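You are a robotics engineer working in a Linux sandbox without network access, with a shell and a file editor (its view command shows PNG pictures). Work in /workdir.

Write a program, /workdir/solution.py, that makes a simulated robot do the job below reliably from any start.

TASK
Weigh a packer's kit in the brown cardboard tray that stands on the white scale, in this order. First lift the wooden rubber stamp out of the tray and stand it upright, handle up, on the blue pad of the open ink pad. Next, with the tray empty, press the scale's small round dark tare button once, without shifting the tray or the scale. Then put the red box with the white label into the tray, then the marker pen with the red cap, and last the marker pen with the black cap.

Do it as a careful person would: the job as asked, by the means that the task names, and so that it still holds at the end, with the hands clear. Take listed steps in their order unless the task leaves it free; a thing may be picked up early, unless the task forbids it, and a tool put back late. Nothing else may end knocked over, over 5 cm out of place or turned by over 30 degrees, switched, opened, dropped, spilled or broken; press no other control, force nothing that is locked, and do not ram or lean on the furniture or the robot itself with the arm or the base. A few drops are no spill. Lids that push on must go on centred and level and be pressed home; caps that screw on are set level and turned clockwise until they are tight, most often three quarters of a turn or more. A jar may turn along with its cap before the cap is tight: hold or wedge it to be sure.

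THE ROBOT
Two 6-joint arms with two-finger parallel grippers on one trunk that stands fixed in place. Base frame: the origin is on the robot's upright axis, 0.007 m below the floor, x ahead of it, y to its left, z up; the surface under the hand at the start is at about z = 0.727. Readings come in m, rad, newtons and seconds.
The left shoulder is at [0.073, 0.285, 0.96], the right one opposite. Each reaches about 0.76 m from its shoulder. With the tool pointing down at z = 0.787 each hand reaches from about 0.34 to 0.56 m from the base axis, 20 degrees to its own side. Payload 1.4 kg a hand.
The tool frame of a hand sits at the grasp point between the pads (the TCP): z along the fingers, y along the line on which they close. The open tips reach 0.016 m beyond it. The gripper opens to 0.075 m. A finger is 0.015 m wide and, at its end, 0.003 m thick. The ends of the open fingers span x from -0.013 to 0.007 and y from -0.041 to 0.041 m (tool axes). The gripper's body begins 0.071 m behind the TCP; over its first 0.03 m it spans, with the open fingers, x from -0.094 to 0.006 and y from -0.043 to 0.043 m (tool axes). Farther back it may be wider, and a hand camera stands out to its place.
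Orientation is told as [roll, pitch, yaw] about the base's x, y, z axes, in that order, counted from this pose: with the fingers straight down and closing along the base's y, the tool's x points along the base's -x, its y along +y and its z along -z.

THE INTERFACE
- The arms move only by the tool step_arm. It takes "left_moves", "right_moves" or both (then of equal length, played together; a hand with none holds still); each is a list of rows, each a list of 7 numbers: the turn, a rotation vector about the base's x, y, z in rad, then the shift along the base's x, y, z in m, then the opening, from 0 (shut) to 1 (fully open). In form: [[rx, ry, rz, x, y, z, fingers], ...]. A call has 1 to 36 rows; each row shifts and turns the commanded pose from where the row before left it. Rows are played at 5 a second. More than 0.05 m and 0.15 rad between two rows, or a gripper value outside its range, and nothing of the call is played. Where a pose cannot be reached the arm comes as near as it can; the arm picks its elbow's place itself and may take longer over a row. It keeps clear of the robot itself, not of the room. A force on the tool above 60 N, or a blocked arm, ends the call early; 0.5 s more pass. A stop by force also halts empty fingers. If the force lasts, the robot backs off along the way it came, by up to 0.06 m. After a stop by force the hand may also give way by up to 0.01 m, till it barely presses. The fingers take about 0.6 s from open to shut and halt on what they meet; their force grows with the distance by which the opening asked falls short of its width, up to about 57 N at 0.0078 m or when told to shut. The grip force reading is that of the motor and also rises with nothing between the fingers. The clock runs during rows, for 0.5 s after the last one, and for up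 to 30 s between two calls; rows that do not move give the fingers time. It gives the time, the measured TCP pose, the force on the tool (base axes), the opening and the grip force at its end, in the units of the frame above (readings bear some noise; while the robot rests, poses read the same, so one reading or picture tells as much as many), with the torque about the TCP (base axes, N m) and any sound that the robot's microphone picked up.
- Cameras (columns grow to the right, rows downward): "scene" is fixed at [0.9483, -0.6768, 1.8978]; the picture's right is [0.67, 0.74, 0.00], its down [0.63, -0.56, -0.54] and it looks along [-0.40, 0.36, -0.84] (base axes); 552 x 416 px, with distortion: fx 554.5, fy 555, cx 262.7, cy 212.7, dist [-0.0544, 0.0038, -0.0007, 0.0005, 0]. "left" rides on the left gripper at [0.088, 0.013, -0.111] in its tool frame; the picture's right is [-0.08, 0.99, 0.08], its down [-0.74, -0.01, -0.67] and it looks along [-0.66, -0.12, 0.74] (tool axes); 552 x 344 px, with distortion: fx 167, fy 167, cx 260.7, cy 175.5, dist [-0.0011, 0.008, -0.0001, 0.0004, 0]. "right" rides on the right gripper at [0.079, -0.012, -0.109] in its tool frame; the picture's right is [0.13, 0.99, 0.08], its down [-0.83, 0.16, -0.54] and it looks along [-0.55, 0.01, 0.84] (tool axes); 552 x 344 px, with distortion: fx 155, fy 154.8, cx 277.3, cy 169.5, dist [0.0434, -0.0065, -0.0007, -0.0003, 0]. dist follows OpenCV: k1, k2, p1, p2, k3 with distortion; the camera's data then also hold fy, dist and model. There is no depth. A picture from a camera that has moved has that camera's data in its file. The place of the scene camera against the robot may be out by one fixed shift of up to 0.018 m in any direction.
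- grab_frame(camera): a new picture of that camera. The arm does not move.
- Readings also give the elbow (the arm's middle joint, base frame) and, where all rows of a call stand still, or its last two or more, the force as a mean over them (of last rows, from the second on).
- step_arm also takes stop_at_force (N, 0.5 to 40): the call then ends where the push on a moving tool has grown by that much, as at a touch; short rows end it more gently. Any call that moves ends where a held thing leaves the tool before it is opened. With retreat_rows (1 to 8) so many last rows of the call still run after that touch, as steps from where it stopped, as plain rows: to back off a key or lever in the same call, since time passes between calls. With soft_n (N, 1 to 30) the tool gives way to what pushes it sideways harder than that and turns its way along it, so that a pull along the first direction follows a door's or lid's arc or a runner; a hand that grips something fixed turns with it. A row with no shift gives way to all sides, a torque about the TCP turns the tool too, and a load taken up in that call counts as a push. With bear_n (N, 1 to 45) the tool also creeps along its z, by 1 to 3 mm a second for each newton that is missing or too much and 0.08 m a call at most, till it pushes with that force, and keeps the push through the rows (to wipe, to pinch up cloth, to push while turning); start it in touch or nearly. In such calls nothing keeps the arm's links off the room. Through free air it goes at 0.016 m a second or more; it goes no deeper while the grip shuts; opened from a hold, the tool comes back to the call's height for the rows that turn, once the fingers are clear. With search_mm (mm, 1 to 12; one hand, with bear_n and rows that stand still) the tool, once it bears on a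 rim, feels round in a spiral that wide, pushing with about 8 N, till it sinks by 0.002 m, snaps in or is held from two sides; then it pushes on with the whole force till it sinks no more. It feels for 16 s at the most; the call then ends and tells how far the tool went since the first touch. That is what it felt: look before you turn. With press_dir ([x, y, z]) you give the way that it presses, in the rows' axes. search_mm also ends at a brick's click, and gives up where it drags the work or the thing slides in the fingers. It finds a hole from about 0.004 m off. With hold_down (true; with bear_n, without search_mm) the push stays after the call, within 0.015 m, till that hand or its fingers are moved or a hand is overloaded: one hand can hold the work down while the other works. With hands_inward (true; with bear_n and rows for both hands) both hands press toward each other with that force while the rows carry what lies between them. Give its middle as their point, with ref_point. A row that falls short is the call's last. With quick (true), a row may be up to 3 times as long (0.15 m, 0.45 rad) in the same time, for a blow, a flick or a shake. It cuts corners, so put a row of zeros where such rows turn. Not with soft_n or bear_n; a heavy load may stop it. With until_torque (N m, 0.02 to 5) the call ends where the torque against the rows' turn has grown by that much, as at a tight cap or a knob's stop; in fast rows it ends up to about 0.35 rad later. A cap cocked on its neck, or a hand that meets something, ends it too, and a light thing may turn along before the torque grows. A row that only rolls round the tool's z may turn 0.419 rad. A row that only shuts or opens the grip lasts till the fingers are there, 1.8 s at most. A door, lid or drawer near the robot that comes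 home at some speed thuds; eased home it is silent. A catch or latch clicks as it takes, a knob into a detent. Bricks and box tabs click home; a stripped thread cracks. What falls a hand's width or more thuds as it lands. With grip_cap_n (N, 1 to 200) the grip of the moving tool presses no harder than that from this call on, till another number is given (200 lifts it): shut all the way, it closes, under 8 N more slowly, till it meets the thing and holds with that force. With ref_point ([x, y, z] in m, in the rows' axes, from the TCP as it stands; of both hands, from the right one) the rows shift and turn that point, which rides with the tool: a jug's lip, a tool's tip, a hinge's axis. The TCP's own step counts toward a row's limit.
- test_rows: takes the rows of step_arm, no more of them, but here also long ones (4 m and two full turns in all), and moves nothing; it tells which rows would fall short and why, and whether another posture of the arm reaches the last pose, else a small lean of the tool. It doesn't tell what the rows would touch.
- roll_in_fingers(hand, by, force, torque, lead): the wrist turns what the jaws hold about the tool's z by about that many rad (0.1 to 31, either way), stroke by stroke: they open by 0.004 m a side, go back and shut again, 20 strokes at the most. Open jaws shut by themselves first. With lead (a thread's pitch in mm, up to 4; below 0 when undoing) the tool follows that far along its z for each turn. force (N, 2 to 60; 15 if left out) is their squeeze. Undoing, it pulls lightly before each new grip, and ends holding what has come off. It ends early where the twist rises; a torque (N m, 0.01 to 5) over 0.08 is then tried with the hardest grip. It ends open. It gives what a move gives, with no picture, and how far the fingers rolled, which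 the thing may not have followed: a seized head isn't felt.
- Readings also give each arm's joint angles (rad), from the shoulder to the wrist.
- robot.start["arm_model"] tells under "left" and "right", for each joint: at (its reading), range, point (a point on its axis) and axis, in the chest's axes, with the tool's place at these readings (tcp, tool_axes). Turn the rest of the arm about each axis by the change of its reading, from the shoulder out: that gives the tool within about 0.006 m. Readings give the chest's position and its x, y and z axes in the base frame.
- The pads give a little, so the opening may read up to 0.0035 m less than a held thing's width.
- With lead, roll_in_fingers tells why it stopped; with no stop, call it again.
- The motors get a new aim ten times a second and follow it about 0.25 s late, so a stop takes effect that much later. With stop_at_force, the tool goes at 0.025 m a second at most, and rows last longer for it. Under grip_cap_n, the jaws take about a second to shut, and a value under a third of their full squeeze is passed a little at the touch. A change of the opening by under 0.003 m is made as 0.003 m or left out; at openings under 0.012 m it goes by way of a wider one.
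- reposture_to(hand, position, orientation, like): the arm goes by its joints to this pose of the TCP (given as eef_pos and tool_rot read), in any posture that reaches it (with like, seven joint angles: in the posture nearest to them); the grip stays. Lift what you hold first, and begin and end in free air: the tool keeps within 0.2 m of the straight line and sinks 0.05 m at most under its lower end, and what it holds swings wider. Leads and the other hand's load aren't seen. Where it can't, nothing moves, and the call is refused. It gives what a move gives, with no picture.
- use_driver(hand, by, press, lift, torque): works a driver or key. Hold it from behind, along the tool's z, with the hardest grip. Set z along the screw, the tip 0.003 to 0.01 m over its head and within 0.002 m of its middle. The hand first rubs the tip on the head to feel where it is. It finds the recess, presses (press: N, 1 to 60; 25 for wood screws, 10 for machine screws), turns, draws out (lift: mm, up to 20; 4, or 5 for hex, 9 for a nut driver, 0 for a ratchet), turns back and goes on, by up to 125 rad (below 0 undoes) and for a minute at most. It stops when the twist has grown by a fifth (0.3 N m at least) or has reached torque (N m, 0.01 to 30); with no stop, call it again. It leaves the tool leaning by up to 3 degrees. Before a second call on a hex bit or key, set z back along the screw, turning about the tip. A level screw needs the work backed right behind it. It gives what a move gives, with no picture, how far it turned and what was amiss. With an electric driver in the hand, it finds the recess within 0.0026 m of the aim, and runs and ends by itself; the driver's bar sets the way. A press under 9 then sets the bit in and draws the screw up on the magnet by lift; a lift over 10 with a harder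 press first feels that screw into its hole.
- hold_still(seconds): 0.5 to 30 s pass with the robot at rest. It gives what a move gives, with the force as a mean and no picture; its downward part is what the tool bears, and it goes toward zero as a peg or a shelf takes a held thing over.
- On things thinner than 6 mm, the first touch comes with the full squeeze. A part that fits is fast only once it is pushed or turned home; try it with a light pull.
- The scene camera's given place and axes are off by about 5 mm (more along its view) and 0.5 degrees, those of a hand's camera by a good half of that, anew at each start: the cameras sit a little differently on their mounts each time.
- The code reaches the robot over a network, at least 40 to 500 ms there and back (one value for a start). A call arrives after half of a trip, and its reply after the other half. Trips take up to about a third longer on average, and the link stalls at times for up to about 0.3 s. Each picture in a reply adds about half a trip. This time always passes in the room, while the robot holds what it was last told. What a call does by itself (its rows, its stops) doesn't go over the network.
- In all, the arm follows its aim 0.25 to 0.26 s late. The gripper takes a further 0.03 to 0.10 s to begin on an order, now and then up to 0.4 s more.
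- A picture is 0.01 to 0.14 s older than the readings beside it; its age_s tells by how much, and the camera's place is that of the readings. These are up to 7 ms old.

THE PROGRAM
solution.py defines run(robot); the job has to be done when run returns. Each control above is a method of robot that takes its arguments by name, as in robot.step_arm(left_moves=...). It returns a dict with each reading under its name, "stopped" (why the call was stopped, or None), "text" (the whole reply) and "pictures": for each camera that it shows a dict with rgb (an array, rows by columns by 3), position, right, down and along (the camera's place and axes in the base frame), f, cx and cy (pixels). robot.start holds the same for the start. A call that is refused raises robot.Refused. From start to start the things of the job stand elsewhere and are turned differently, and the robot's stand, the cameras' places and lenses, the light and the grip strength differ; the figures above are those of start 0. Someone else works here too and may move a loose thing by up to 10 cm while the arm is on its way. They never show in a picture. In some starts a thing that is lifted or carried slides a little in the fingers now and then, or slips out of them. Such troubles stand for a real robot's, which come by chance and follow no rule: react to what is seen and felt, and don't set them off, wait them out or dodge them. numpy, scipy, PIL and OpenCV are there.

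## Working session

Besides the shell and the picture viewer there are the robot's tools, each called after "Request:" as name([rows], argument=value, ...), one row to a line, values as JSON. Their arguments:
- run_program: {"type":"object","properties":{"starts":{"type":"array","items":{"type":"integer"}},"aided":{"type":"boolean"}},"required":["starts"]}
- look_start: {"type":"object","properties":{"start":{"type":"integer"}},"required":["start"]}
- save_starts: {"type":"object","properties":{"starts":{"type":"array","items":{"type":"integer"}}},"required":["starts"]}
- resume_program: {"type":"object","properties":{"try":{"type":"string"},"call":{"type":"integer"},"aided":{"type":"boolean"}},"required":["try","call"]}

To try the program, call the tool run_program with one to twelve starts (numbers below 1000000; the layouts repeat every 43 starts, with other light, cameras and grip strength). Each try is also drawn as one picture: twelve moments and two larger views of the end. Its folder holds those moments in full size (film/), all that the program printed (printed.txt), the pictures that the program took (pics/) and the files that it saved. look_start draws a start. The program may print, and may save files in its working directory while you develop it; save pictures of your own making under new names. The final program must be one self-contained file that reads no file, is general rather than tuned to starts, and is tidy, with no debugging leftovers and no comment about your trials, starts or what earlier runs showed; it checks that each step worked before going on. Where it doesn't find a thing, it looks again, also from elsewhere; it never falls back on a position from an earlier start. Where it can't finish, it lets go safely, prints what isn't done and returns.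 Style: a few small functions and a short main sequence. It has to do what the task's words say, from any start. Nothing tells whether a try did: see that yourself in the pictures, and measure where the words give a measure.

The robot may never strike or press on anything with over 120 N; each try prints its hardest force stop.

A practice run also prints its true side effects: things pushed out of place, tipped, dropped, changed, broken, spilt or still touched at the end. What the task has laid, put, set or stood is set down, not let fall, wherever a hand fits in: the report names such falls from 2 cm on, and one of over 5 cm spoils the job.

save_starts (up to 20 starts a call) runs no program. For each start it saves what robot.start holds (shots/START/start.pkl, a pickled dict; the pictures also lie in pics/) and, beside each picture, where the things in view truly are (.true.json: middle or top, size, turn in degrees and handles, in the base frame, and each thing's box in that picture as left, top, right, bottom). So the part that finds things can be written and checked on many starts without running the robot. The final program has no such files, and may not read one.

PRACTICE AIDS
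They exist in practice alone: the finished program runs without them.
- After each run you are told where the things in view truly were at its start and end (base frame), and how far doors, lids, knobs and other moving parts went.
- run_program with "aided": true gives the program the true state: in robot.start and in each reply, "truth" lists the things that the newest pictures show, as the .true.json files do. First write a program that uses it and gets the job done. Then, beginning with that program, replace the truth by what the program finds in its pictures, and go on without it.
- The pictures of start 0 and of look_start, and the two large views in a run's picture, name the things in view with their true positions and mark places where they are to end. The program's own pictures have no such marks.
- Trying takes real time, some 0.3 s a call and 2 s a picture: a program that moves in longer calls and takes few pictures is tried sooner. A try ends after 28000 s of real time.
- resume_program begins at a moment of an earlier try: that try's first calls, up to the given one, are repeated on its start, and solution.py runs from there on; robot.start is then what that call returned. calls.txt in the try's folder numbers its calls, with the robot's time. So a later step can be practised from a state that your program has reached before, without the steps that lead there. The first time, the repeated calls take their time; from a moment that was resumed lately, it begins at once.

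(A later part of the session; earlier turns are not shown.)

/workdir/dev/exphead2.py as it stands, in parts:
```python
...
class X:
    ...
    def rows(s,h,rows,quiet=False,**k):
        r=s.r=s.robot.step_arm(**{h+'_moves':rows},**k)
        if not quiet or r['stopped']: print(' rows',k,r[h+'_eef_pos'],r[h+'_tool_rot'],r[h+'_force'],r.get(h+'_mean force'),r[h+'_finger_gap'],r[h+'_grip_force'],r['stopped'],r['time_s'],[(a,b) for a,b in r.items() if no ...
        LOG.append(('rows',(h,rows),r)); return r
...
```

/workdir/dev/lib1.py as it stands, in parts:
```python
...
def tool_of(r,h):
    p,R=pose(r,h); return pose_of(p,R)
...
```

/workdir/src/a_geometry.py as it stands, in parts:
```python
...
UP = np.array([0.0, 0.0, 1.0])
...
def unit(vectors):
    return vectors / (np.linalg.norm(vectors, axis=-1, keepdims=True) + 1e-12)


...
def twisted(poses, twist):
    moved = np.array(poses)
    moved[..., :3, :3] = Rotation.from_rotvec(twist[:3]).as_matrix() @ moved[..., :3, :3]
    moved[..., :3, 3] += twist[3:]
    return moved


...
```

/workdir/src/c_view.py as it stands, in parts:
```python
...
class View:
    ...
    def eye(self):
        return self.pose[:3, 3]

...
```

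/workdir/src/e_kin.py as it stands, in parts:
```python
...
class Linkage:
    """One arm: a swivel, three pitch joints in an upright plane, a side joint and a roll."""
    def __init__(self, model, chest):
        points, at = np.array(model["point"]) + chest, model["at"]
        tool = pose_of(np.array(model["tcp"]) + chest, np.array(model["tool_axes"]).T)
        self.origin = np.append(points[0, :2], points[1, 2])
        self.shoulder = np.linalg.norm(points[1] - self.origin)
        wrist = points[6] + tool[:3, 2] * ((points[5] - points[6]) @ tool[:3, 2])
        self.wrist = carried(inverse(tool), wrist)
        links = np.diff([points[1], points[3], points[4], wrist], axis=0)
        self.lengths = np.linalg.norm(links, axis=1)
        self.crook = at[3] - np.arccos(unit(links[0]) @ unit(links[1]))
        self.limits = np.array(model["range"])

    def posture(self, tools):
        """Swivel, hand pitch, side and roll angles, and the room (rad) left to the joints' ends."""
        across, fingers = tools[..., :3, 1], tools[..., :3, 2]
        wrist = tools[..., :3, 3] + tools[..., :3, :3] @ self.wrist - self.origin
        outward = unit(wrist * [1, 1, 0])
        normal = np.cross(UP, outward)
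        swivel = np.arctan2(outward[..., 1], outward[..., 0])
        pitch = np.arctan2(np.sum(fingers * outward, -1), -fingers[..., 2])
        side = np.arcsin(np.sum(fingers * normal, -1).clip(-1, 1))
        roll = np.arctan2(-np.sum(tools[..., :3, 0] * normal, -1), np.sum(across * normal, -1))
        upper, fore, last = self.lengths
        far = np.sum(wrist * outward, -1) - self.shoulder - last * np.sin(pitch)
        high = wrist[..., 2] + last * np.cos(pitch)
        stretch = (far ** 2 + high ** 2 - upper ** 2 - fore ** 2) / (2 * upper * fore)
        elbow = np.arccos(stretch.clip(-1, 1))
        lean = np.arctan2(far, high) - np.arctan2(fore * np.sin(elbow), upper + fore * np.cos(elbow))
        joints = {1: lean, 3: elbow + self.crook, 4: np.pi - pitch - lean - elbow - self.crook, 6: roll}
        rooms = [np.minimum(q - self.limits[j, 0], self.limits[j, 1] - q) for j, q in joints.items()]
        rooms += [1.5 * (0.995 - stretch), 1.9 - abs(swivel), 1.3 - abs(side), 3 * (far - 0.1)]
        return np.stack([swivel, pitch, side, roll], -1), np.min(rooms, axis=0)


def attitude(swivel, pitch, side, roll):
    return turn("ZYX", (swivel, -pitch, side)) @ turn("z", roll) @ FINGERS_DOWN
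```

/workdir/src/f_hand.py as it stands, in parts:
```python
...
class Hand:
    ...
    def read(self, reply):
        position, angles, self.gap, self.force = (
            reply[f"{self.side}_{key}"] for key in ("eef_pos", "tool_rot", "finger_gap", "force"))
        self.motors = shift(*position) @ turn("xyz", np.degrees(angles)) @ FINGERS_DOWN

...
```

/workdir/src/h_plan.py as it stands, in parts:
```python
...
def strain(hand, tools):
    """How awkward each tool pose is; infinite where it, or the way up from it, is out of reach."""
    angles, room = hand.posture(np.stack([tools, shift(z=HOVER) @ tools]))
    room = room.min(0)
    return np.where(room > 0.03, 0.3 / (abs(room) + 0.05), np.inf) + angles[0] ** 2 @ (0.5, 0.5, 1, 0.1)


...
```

```bash
cd /workdir && cat > dev/calls.py <<'E'
import sys,pickle,glob,numpy as np
from scipy.spatial.transform import Rotation as R
np.set_printoptions(suppress=True,precision=1,linewidth=200,floatmode='fixed',sign=' ')
d=glob.glob('/workdir/runs/'+sys.argv[1])[-1]; L=pickle.load(open(d+'/log.pkl','rb')); last=L[0][2]; S=np.array([57.3]*3+[1000]*3)
for i,(k,a,r) in enumerate(l[:3] for l in L):
    if k=='step_arm':
        h='left' if 'left_moves' in a else 'right'; rows=np.array(a[h+'_moves'])
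        got=np.r_[(R.from_euler('xyz',r[h+'_tool_rot'])*R.from_euler('xyz',last[h+'_tool_rot']).inv()).as_rotvec(),np.subtract(r[h+'_eef_pos'],last[h+'_eef_pos'])]
        if int(sys.argv[2])<=i<=int(sys.argv[3]): print(i,h[0],len(rows),rows[:,:6].sum(0)*S,'got',got*S,'F',np.array(r[h+'_force']),r[h+'_finger_gap'],r['time_s'])
        last=r
    elif int(sys.argv[2])<=i<=int(sys.argv[3]): print(i,k,a)
E
python dev/calls.py 009_start7 56 63;python dev/calls.py 009_start7 92 120;  python dev/calls.py 009_start0 22 31
```

```text
56 r 2 [ 0.1 -0.3  0.2  1.0  0.8 -0.4] got [ 0.1 -0.5  0.2  1.0  0.8 -0.7] F [-1.4 -1.4  1.2] 0.0 91.6
57 r 2 [ 0.0  0.0  0.0  0.0  0.0 -2.0] got [ 0.0  0.0  0.0  0.0  0.4 -2.0] F [-1.5 -3.8  2.3] 0.0 92.7
58 r 2 [ 0.0  0.0  0.0  0.0  0.0 -2.0] got [ 0.0  0.0  0.0  0.1 -0.1  0.0] F [-1.1 -2.0  2.9] 0.0 93.7
59 r 2 [ 0.0  0.0  0.0  0.0  0.0 -2.0] got [ 0.0  0.0  0.0  0.0  0.0 -0.1] F [-0.2 -0.4  3.3] 0.0 94.7
60 r 2 [ 0.0  0.0  0.0  0.0  0.0 -2.0] got [ 0.0  0.0  0.0  0.0  0.1 -0.2] F [-1.1 -1.1  4.1] 0.0 95.8
61 r 2 [ 0.0  0.0  0.0  0.0  0.0 -2.0] got [ 0.0  0.0  0.0 -0.1  0.0 -0.6] F [ 0.4 -1.7  6.4] 0.0 96.8
62 r 2 [ 0.0  0.0  0.0  0.0  0.0 -2.0] got [ 0.0  0.0  0.0  0.0  0.0 -0.4] F [-0.7 -1.2  6.3] 0.0 97.8
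63 r 2 [ 0.0  0.0  0.0  0.0  0.0 -2.0] got [ 0.0  0.0  0.0  0.4 -0.1 -0.4] F [-0.8 -2.7  7.1] 0.0 99.0
92 r 7 [  0.0   0.0   0.0   0.0   0.0  60.0] got [-1.9  1.9 -0.0 -7.7 -6.8 50.4] F [-0.9  0.8 -3.7] 0.0685 136.2
93 r 3 [ 1.8 -2.0  0.1  7.7  6.8  9.6] got [ 1.3 -1.9  0.3  7.7  4.4  9.7] F [ 0.1  0.5 -2.4] 0.0685 137.5
94 r 24 [  0.5   0.5 104.5 -30.4 172.6  36.9] got [  2.3  -0.5 103.9 -24.9 176.4  48.4] F [ 3.4  5.2  0.5] 0.0685 142.9
95 r 2 [ 0.8 -0.6  0.7 -5.5 -3.8 -6.9] got [ -1.1   1.0   0.7  -8.3  -8.6 -22.6] F [ 5.1  5.2 -1.8] 0.0685 144.0
96 r 3 [ 1.9 -1.7  0.0  2.8  4.8 11.1] got [ 2.4 -2.3  0.3  2.6  6.4 13.9] F [ 0.6  0.5 -1.8] 0.0685 145.2
97 grab_frame {'camera': 'right'}
98 r 3 [ -0.1   0.9   0.3   0.7   3.6 -15.6] got [ 1.0 -0.2  0.3  3.3  5.5 -3.7] F [ 1.4  1.5  0.6] 0.0685 146.9
99 r 3 [ -1.1   1.1  -0.1  -2.2  -2.3 -13.4] got [ -1.1   1.3   0.0  -3.0  -2.5 -13.0] F [-2.4 -3.0 -0.1] 0.0685 148.1
100 r 2 [-0.0 -0.2 -0.0  0.8  0.2 -5.6] got [-0.2  0.1 -0.1  0.4  0.4 -5.4] F [-1.8 -2.2 -0.1] 0.0685 149.2
101 r 2 [ 0.1 -0.3  0.1  0.4 -0.2 -4.0] got [ 0.2 -0.4  0.3  0.9  1.3 -4.8] F [-0.9 -0.6 -0.7] 0.0685 150.2
102 grab_frame {'camera': 'right'}
103 r 3 [ -0.1   0.0  -0.1  -1.4  -1.7 -10.2] got [ 0.0  0.0 -0.1 -1.1 -1.6 -9.4] F [-0.7 -1.1 -0.2] 0.0685 151.9
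104 r 2 [-0.1 -0.0 -0.0 -0.3 -0.0 -5.0] got [ 0.2 -0.1  0.1  0.5  0.8 -3.5] F [ 2.1  1.0  1.0] 0.0685 152.9
105 r 2 [-0.3  0.1 -0.1 -0.8 -0.8 -4.3] got [-0.5  0.4 -0.0 -1.8 -2.0 -6.4] F [-1.9 -2.6  0.4] 0.0685 154.0
106 r 2 [ 0.2 -0.3 -0.0  1.0  1.2  2.1] got [ 0.0 -0.2  0.1  0.3  0.6 -0.3] F [-1.5 -1.0  0.0] 0.0685 155.0
107 r 2 [ 0.2 -0.1 -0.1  0.7  0.6  2.4] got [ 0.0  0.0  0.0  0.4  0.5  2.2] F [-4.3 -5.1 -0.4] 0.0685 156.0
108 grab_frame {'camera': 'right'}
109 r 3 [ -0.5   1.1  -0.0  -0.1   0.7 -10.4] got [-0.2  0.8 -0.0  0.4  0.5 -9.3] F [-3.5 -4.7 -0.6] 0.0685 157.8
110 r 2 [-0.2  0.3  0.0 -0.4  0.2 -5.0] got [-0.4  0.2 -0.1  0.0  0.1 -4.7] F [-3.3 -5.5 -0.7] 0.0685 158.8
111 r 2 [ 0.2  0.1  0.1 -0.4  0.1 -3.3] got [ 0.2 -0.1  0.1  0.8  0.7 -1.7] F [-4.3 -4.7  0.7] 0.0685 159.8
112 r 2 [ 0.0  0.2  0.0 -1.2 -0.6 -1.6] got [ 0.3  0.4 -0.1 -2.1 -0.2 -4.1] F [ 1.2  0.8 -1.1] 0.0685 160.8
113 r 2 [-0.2 -0.2  0.1  0.9 -0.4  2.5] got [-0.1 -0.3  0.1  0.0  0.1  0.3] F [ 3.3  2.8  0.2] 0.0685 162.0
114 r 2 [-0.1  0.1 -0.0  0.9 -0.5  2.2] got [-0.4  0.4 -0.2  0.7 -1.7  3.3] F [-2.6 -1.8 -2.5] 0.0685 163.0
115 grab_frame {'camera': 'right'}
116 r 3 [ -0.2  -1.2  -0.2   1.0  -0.5 -10.2] got [ 0.3 -1.1 -0.0  2.2  1.2 -8.0] F [ 1.0  1.5  0.9] 0.0685 165.6
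117 r 2 [-0.5 -0.1 -0.2 -1.2 -1.3 -5.5] got [-0.5 -0.1 -0.3 -0.9 -1.1 -3.8] F [-0.4 -0.7 -0.1] 0.0685 166.6
118 r 2 [ 0.0  0.0  0.1 -0.3 -0.2 -5.0] got [ 0.2 -0.4  0.1  0.7  0.7 -3.9] F [ 1.2  0.1  2.2] 0.0685 167.6
119 r 2 [-0.2  0.4 -0.0 -1.0 -0.9 -1.4] got [ 0.0  0.0  0.0 -0.1  0.0  0.1] F [ 1.9  0.5  2.0] 0.0685 168.7
120 r 2 [-0.2  0.4 -0.0 -0.9 -0.9 -1.5] got [-0.1  0.4 -0.1 -0.2 -0.8 -0.5] F [-3.6 -4.0  1.7] 0.0685 169.7
22 grab_frame {'camera': 'right'}
23 r 3 [  1.2   2.0   2.0   7.3  -0.5 -15.7] got [ 2.0  0.7  2.0  6.9  3.0 -2.5] F [-5.1 -3.8 -0.4] 0.0299 43.0
24 r 3 [ -0.9   1.4   0.0   0.0  -3.3 -14.2] got [ -0.9   1.2   0.3  -0.7  -3.1 -13.7] F [-4.5 -3.6 -0.5] 0.0299 44.3
25 r 2 [-0.1  0.2 -0.3  0.7 -0.2 -6.0] got [-0.2  0.5 -0.2  0.1  0.0 -7.8] F [-7.3 -3.5 -1.0] 0.0299 45.4
26 r 2 [ 0.1 -0.4 -0.1  0.6 -0.2 -2.2] got [ 0.1 -0.3  0.1  1.8  0.1 -4.8] F [ 1.7  2.8  1.3] 0.0299 46.5
27 r 2 [ 0.0 -0.0 -0.2 -1.2 -0.3  2.6] got [ 0.0  0.1  0.0 -0.7 -0.2 -0.6] F [ 3.6  3.5 -0.1] 0.0299 47.6
28 r 2 [-0.0 -0.1 -0.2 -0.5 -0.1  3.2] got [-0.4  0.5 -0.3 -2.2 -1.3 -2.8] F [ 5.8  3.3 -1.2] 0.0299 48.7
29 r 2 [ 0.3 -0.7  0.1  1.7  1.2  6.0] got [ 0.0 -0.1 -0.1 -0.3  0.0  4.4] F [ 2.7  2.4 -1.3] 0.0299 49.8
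30 r 2 [ 0.3 -0.6  0.1  2.0  1.2  1.6] got [ 0.3 -0.4  0.1  1.6  0.7  0.9] F [ 0.4  0.5 -2.3] 0.0299 50.9
31 grab_frame {'camera': 'right'}
```

```bash
cd /workdir && python - <<'E'
p='/workdir/src/e_kin.py'; s=open(p).read()
a=s.index('    def posture'); b=s.index('def attitude')
s=s[:a]+'''    def posture(self, tools):
        """For each tool pose: its four attitude angles, the room (rad) to the joints' ends, and the joints."""
        across, fingers = tools[..., :3, 1], tools[..., :3, 2]
        wrist = tools[..., :3, 3] + tools[..., :3, :3] @ self.wrist - self.origin
        outward = unit(wrist * [1, 1, 0])
        normal = np.cross(UP, outward)
        swivel = np.arctan2(outward[..., 1], outward[..., 0])
        pitch = np.arctan2(np.sum(fingers * outward, -1), -fingers[..., 2])
        side = np.arcsin(np.sum(fingers * normal, -1).clip(-1, 1))
        roll = np.arctan2(-np.sum(tools[..., :3, 0] * normal, -1), np.sum(across * normal, -1))
        upper, fore, last = self.lengths
        far = np.sum(wrist * outward, -1) - self.shoulder - last * np.sin(pitch)
        high = wrist[..., 2] + last * np.cos(pitch)
        stretch = (far ** 2 + high ** 2 - upper ** 2 - fore ** 2) / (2 * upper * fore)
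        bend = np.arccos(stretch.clip(-1, 1))
        lean = np.arctan2(far, high) - np.arctan2(fore * np.sin(bend), upper + fore * np.cos(bend))
        elbow = bend + self.crook
        joints = np.stack([swivel, lean, elbow, np.pi - pitch - lean - elbow, np.pi / 2 + side, roll], -1)
        room = np.minimum(joints - self.limits[:, 0], self.limits[:, 1] - joints).min(-1)
        room = np.min([room, 1.5 * (0.995 - stretch), 1.9 - abs(swivel), 1.3 - abs(side), 3 * (far - 0.1)], axis=0)
        return np.stack([swivel, pitch, side, roll], -1), room, joints


'''+s[b:]
s=s.replace('self.limits = np.array(model["range"])','self.limits = np.delete(model["range"], 2, axis=0)  # the third joint is rigid')
open(p,'w').write(s)
p='/workdir/src/h_plan.py'; s=open(p).read()
s=s.replace('angles, room = hand.posture(','angles, room, _ = hand.posture(')
open(p,'w').write(s)
E
cat > dev/fr.py <<'E'
from lib1 import *
D=[]
for d in sys.argv[1:]:
  for f in glob.glob('/workdir/runs/'+d+'/log.pkl'):
    L=pickle.load(open(f,'rb')); s=L[0][2]
    for h in ('left','right'):
        K=Linkage(s['arm_model'][h],s['chest position']); C=tool_of(s,h); q0=K.posture(C)[2]; X=[]
        for k,a,r in (l[:3] for l in L[1:]):
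            if k!='step_arm' or h+'_moves' not in a: continue
            if r['stopped'] or any('reach' in k for k in r): break
            for row in a[h+'_moves']: C=twisted(C,np.array(row[:6]))
            q=K.posture(tool_of(r,h))[2]; X.append([K.posture(C)[2]-q,q-q0,[len(a[h+'_moves'])]*6,q]); q0=q
        if len(X)>20:
            X=np.degrees(np.array(X)); D.append(X); ok=X[:,2,0]<np.degrees(5)
            print(f.split('/')[-2],h,' '.join('%5.2f/%5.2f(%.2f)'%(np.median(X[ok&(X[:,1,j]>.2),0,j]),np.median(X[ok&(X[:,1,j]<-.2),0,j]),np.std(X[ok&(X[:,1,j]>.2),0,j])) for j in range(6)))
im=np.full((700,1200,3),255,np.uint8); cols=[(255,0,0),(0,150,0),(0,0,255),(0,150,200),(150,0,150),(0,0,0)]
for c,X in enumerate(D):
    for j in range(6):
        o=np.array([j%3*400+200,j//3*350+175]); cv2.line(im,tuple(o-[190,0]),tuple(o+[190,0]),(200,)*3); cv2.line(im,tuple(o-[0,160]),tuple(o+[0,160]),(200,)*3)
        for e,dq,n,_ in X[:,:,j]:
            if n<np.degrees(5): cv2.circle(im,tuple((o+[np.clip(dq,-4,4)*45,-e*80]).astype(int)),2,cols[c%6],-1)
cv2.imwrite('/workdir/view/t.png',im)
E
cd dev; python fr.py '009*' 2>/dev/null
```

```text
009_start7 left  0.24/-0.13(0.08)  0.78/-0.64(0.46) -0.24/-0.88(0.38)  0.36/ 0.09(0.92)  0.42/-0.21(0.22)  0.16/-0.30(0.21)
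009_start7 right  0.10/-0.23(0.10)  0.54/-0.94(0.48)  0.56/ 0.10(0.43) -0.27/-0.44(0.53)  0.09/-0.29(0.36) -0.01/-0.35(0.14)
009_start1 left   nan/ 0.07(nan)  0.38/-0.90(0.44)  0.40/-0.01(0.34)  0.09/-0.27(0.71)  0.28/-0.15(0.05) -0.00/-0.26(0.12)
009_start0 right  0.20/-0.19(0.16)  0.45/-0.96(0.20)  0.16/-0.22(0.54) -0.11/-0.22(0.29)  0.26/-0.12(0.13)  0.23/-0.15(0.09)
```

View /workdir/view/t.png

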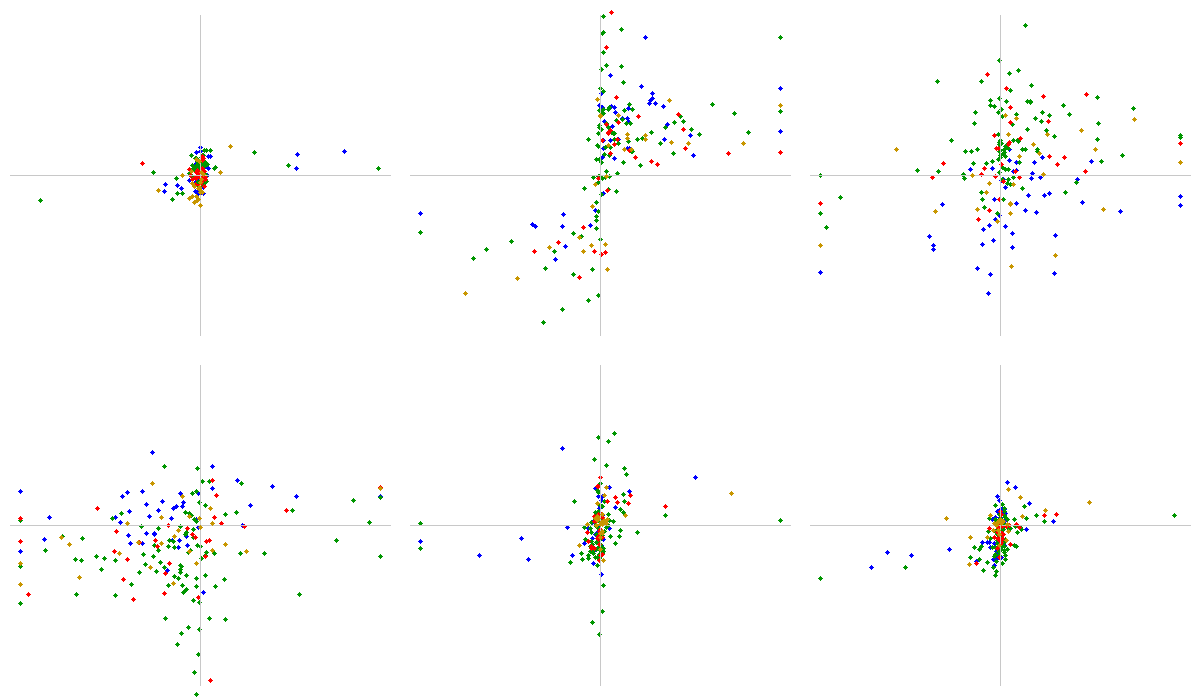

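```bash
cd /workdir/dev && cat > fr2.py <<'E'
from lib1 import *
np.set_printoptions(precision=2,floatmode='fixed',sign=' ')
f,h,a0,a1=sys.argv[1:]
L=pickle.load(open(glob.glob(f'/workdir/runs/{f}/log.pkl')[-1],'rb')); s=L[0][2]
K=Linkage(s['arm_model'][h],s['chest position']); C=tool_of(s,h); q0=c0=K.posture(C)[2]
for i,(k,a,r) in enumerate(l[:3] for l in L):
    if k!='step_arm' or h+'_moves' not in a: continue
    for row in a[h+'_moves']: C=twisted(C,np.array(row[:6]))
    T=tool_of(r,h); q=K.posture(T)[2]; c=K.posture(C)[2]
    J=np.linalg.inv(np.array([(K.posture(twisted(T,e*1e-5))[2]-q)/1e-5 for e in np.eye(6)]).T)
    tau=J.T@np.r_[r[h+'_wrist_torque'],r[h+'_force']]
    if int(a0)<=i<=int(a1): print(i,'dc',np.degrees(c-c0)[1:4],'dq',np.degrees(q-q0)[1:4],'e',np.degrees(c-q)[1:4],'tau',-tau[1:4],'%.1f'%r['time_s'])
    q0,c0=q,c
E
python fr2.py 009_start7 right 86 120; python fr2.py 009_start0 right 23 41
```

```text
86 dc [ 0.90 -0.21 -0.11] dq [ 0.52 -0.00 -0.32] e [ 1.16  0.03  0.15] tau [ 0.24 -0.64 -0.66] 128.0
87 dc [ 0.37 -0.19  0.21] dq [ 0.65 -0.31  0.11] e [ 0.88  0.14  0.24] tau [-0.01 -1.69 -1.47] 129.0
88 dc [-0.29  0.13  0.09] dq [-0.01 -0.02 -0.08] e [ 0.60  0.29  0.42] tau [ 0.98  1.11  0.46] 130.1
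89 dc [-0.27  0.14  0.18] dq [-0.03  0.04  0.05] e [ 0.36  0.39  0.54] tau [ 0.48  0.39  0.12] 131.1
90 dc [-0.25  0.11  0.12] dq [-0.09  0.14 -0.05] e [ 0.19  0.36  0.71] tau [ 0.58  0.67  0.33] 132.1
91 dc [ 0.00  0.00  0.00] dq [ 0.01 -0.02  0.08] e [ 0.18  0.38  0.63] tau [-0.07 -0.23 -0.10] 134.2
92 dc [-7.19 -3.44 10.64] dq [-5.84 -2.91 11.21] e [-1.17 -0.15  0.06] tau [-1.26 -0.79  0.09] 136.2
93 dc [-1.22 -0.68 -0.59] dq [-1.21 -0.79 -0.22] e [-1.17 -0.04 -0.32] tau [-0.79 -0.36  0.15] 137.5
94 dc [ 19.87 -43.55  25.87] dq [ 18.34 -44.05  25.69] e [ 0.35  0.46 -0.14] tau [ 0.71  1.56  1.39] 142.9
95 dc [-3.44  7.71 -5.31] dq [-1.25  7.71 -4.93] e [-1.84  0.46 -0.51] tau [ 0.02  1.56  1.75] 144.0
96 dc [-2.02  0.78 -1.34] dq [-2.82  1.46 -1.94] e [-1.04 -0.21  0.08] tau [-0.66 -0.16  0.26] 145.2
98 dc [ 2.30 -0.58 -1.05] dq [ 0.83 -0.80 -0.92] e [ 0.44  0.01 -0.05] tau [ 0.42  0.64  0.43] 146.9
99 dc [ 1.61  0.32 -0.39] dq [ 1.46  0.50 -0.33] e [ 0.59 -0.17 -0.11] tau [-0.49 -1.09 -0.92] 148.1
100 dc [ 0.39  0.58 -1.05] dq [ 0.69 -0.00 -0.49] e [ 0.29  0.40 -0.67] tau [-0.42 -0.85 -0.71] 149.2
101 dc [-0.10  1.08 -1.26] dq [ 0.15  0.78 -1.35] e [ 0.04  0.70 -0.59] tau [-0.41 -0.43 -0.21] 150.2
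103 dc [ 0.15  2.12 -2.16] dq [-0.00  2.18 -2.18] e [ 0.19  0.65 -0.56] tau [-0.31 -0.47 -0.35] 151.9
104 dc [ 0.38  0.48 -0.77] dq [ 0.23  0.37 -0.80] e [ 0.35  0.76 -0.53] tau [ 0.66  0.78  0.42] 152.9
105 dc [ 0.35  0.42 -0.47] dq [ 0.53  0.61 -0.44] e [ 0.16  0.57 -0.56] tau [-0.28 -0.86 -0.76] 154.0
106 dc [-0.21 -0.15 -0.04] dq [-0.02  0.10 -0.26] e [-0.02  0.32 -0.35] tau [-0.24 -0.51 -0.41] 155.0
107 dc [-0.19 -0.24  0.20] dq [ 0.02 -0.56  0.54] e [-0.24  0.64 -0.68] tau [-1.09 -2.05 -1.55] 156.0
109 dc [ 2.14 -1.46  0.38] dq [ 1.63 -0.81 -0.14] e [ 0.27 -0.00 -0.16] tau [-1.17 -1.92 -1.40] 157.8
110 dc [ 0.74 -0.18 -0.22] dq [ 0.89 -0.51  0.04] e [ 0.11  0.32 -0.42] tau [-1.35 -2.13 -1.55] 158.8
111 dc [ 0.08  0.61 -0.77] dq [ 0.20 -0.02 -0.35] e [-0.01  0.95 -0.83] tau [-0.75 -1.83 -1.58] 159.8
112 dc [-0.12  0.62 -0.41] dq [-0.04  1.02 -0.93] e [-0.09  0.55 -0.32] tau [-0.27  0.17  0.34] 160.8
113 dc [-0.07 -0.41  0.54] dq [-0.13  0.19 -0.17] e [-0.03 -0.06  0.40] tau [ 0.75  1.33  0.98] 162.0
114 dc [ 0.05 -0.58  0.69] dq [ 0.20 -1.07  1.43] e [-0.18  0.43 -0.35] tau [-1.50 -1.40 -0.59] 163.0
116 dc [ 0.29  1.86 -2.72] dq [ 0.13  1.54 -2.64] e [-0.03  0.75 -0.44] tau [ 0.65  0.71  0.36] 165.6
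117 dc [ 0.44  0.54 -0.65] dq [ 0.40  0.24 -0.29] e [ 0.02  1.06 -0.80] tau [-0.19 -0.28 -0.20] 166.6
118 dc [ 0.34  0.55 -0.90] dq [ 0.10  0.69 -1.21] e [ 0.26  0.92 -0.50] tau [ 1.06  0.69  0.10] 167.6
119 dc [ 0.24 -0.07  0.23] dq [-0.03  0.03  0.00] e [ 0.52  0.82 -0.27] tau [ 1.16  0.95  0.34] 168.7
120 dc [ 0.27 -0.10  0.23] dq [ 0.19 -0.21  0.32] e [ 0.60  0.93 -0.36] tau [-0.16 -1.30 -1.28] 169.7
23 dc [ 3.30 -2.72  0.17] dq [ 1.60 -2.30 -0.08] e [ 0.41  0.32 -0.48] tau [-0.72 -1.60 -1.49] 43.0
24 dc [ 2.08 -0.95  0.56] dq [ 1.55 -0.06 -0.01] e [ 0.93 -0.58  0.08] tau [-0.84 -1.58 -1.41] 44.3
25 dc [ 0.57  0.25 -0.63] dq [ 1.01 -0.22 -0.22] e [ 0.49 -0.11 -0.33] tau [-1.36 -2.28 -1.94] 45.4
26 dc [-0.37  1.24 -1.25] dq [ 0.15  0.87 -1.36] e [-0.02  0.27 -0.21] tau [ 1.01  1.15  0.77] 46.5
27 dc [-0.53  0.41  0.09] dq [-0.16  0.44 -0.23] e [-0.39  0.24  0.10] tau [ 0.52  1.25  1.19] 47.6
28 dc [-0.35 -0.06  0.33] dq [ 0.12  0.30  0.24] e [-0.87 -0.12  0.20] tau [ 0.15  1.36  1.54] 48.7
29 dc [-0.45 -0.40  0.11] dq [-0.36 -0.30  0.56] e [-0.96 -0.22 -0.24] tau [-0.28  0.52  0.79] 49.8
30 dc [-0.11 -0.04 -0.48] dq [-0.19  0.23 -0.57] e [-0.88 -0.49 -0.15] tau [-1.11 -0.51  0.06] 50.9
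32 dc [-0.14  2.86 -3.17] dq [ 0.17  1.81 -2.67] e [-1.19  0.56 -0.65] tau [ 0.38  1.98  2.08] 52.8
33 dc [-0.05  1.31 -0.95] dq [-0.45  2.30 -1.62] e [-0.78 -0.44  0.02] tau [ 0.01  1.39  1.56] 53.9
34 dc [ 0.56 -0.45 -0.04] dq [-0.11  0.26 -0.38] e [-0.11 -1.15  0.36] tau [-0.36  0.51  0.76] 55.0
35 dc [ 0.68 -0.73  0.35] dq [ 0.19 -1.42  1.04] e [ 0.37 -0.45 -0.33] tau [-1.45 -2.28 -1.79] 56.0
36 dc [ 0.39  0.33 -0.22] dq [ 0.02  0.23 -0.47] e [ 0.74 -0.36 -0.07] tau [-0.42 -0.78 -0.65] 57.1
37 dc [ 0.42  0.23  0.07] dq [ 0.41  0.24  0.02] e [ 0.74 -0.37 -0.03] tau [-0.27 -0.63 -0.57] 58.2
39 dc [  9.01 -14.77  10.43] dq [  8.89 -14.26   9.94] e [ 0.86 -0.88  0.46] tau [-1.50 -2.04 -1.73] 60.1
40 dc [ 0.01  1.10 -0.99] dq [-0.06  1.22 -1.05] e [ 0.94 -1.01  0.52] tau [ 0.73  0.83  0.62] 61.2
41 dc [ 0.17  0.40 -0.55] dq [ 0.61 -0.60  0.29] e [ 0.50 -0.00 -0.32] tau [-0.08 -0.59 -0.72] 62.3
```

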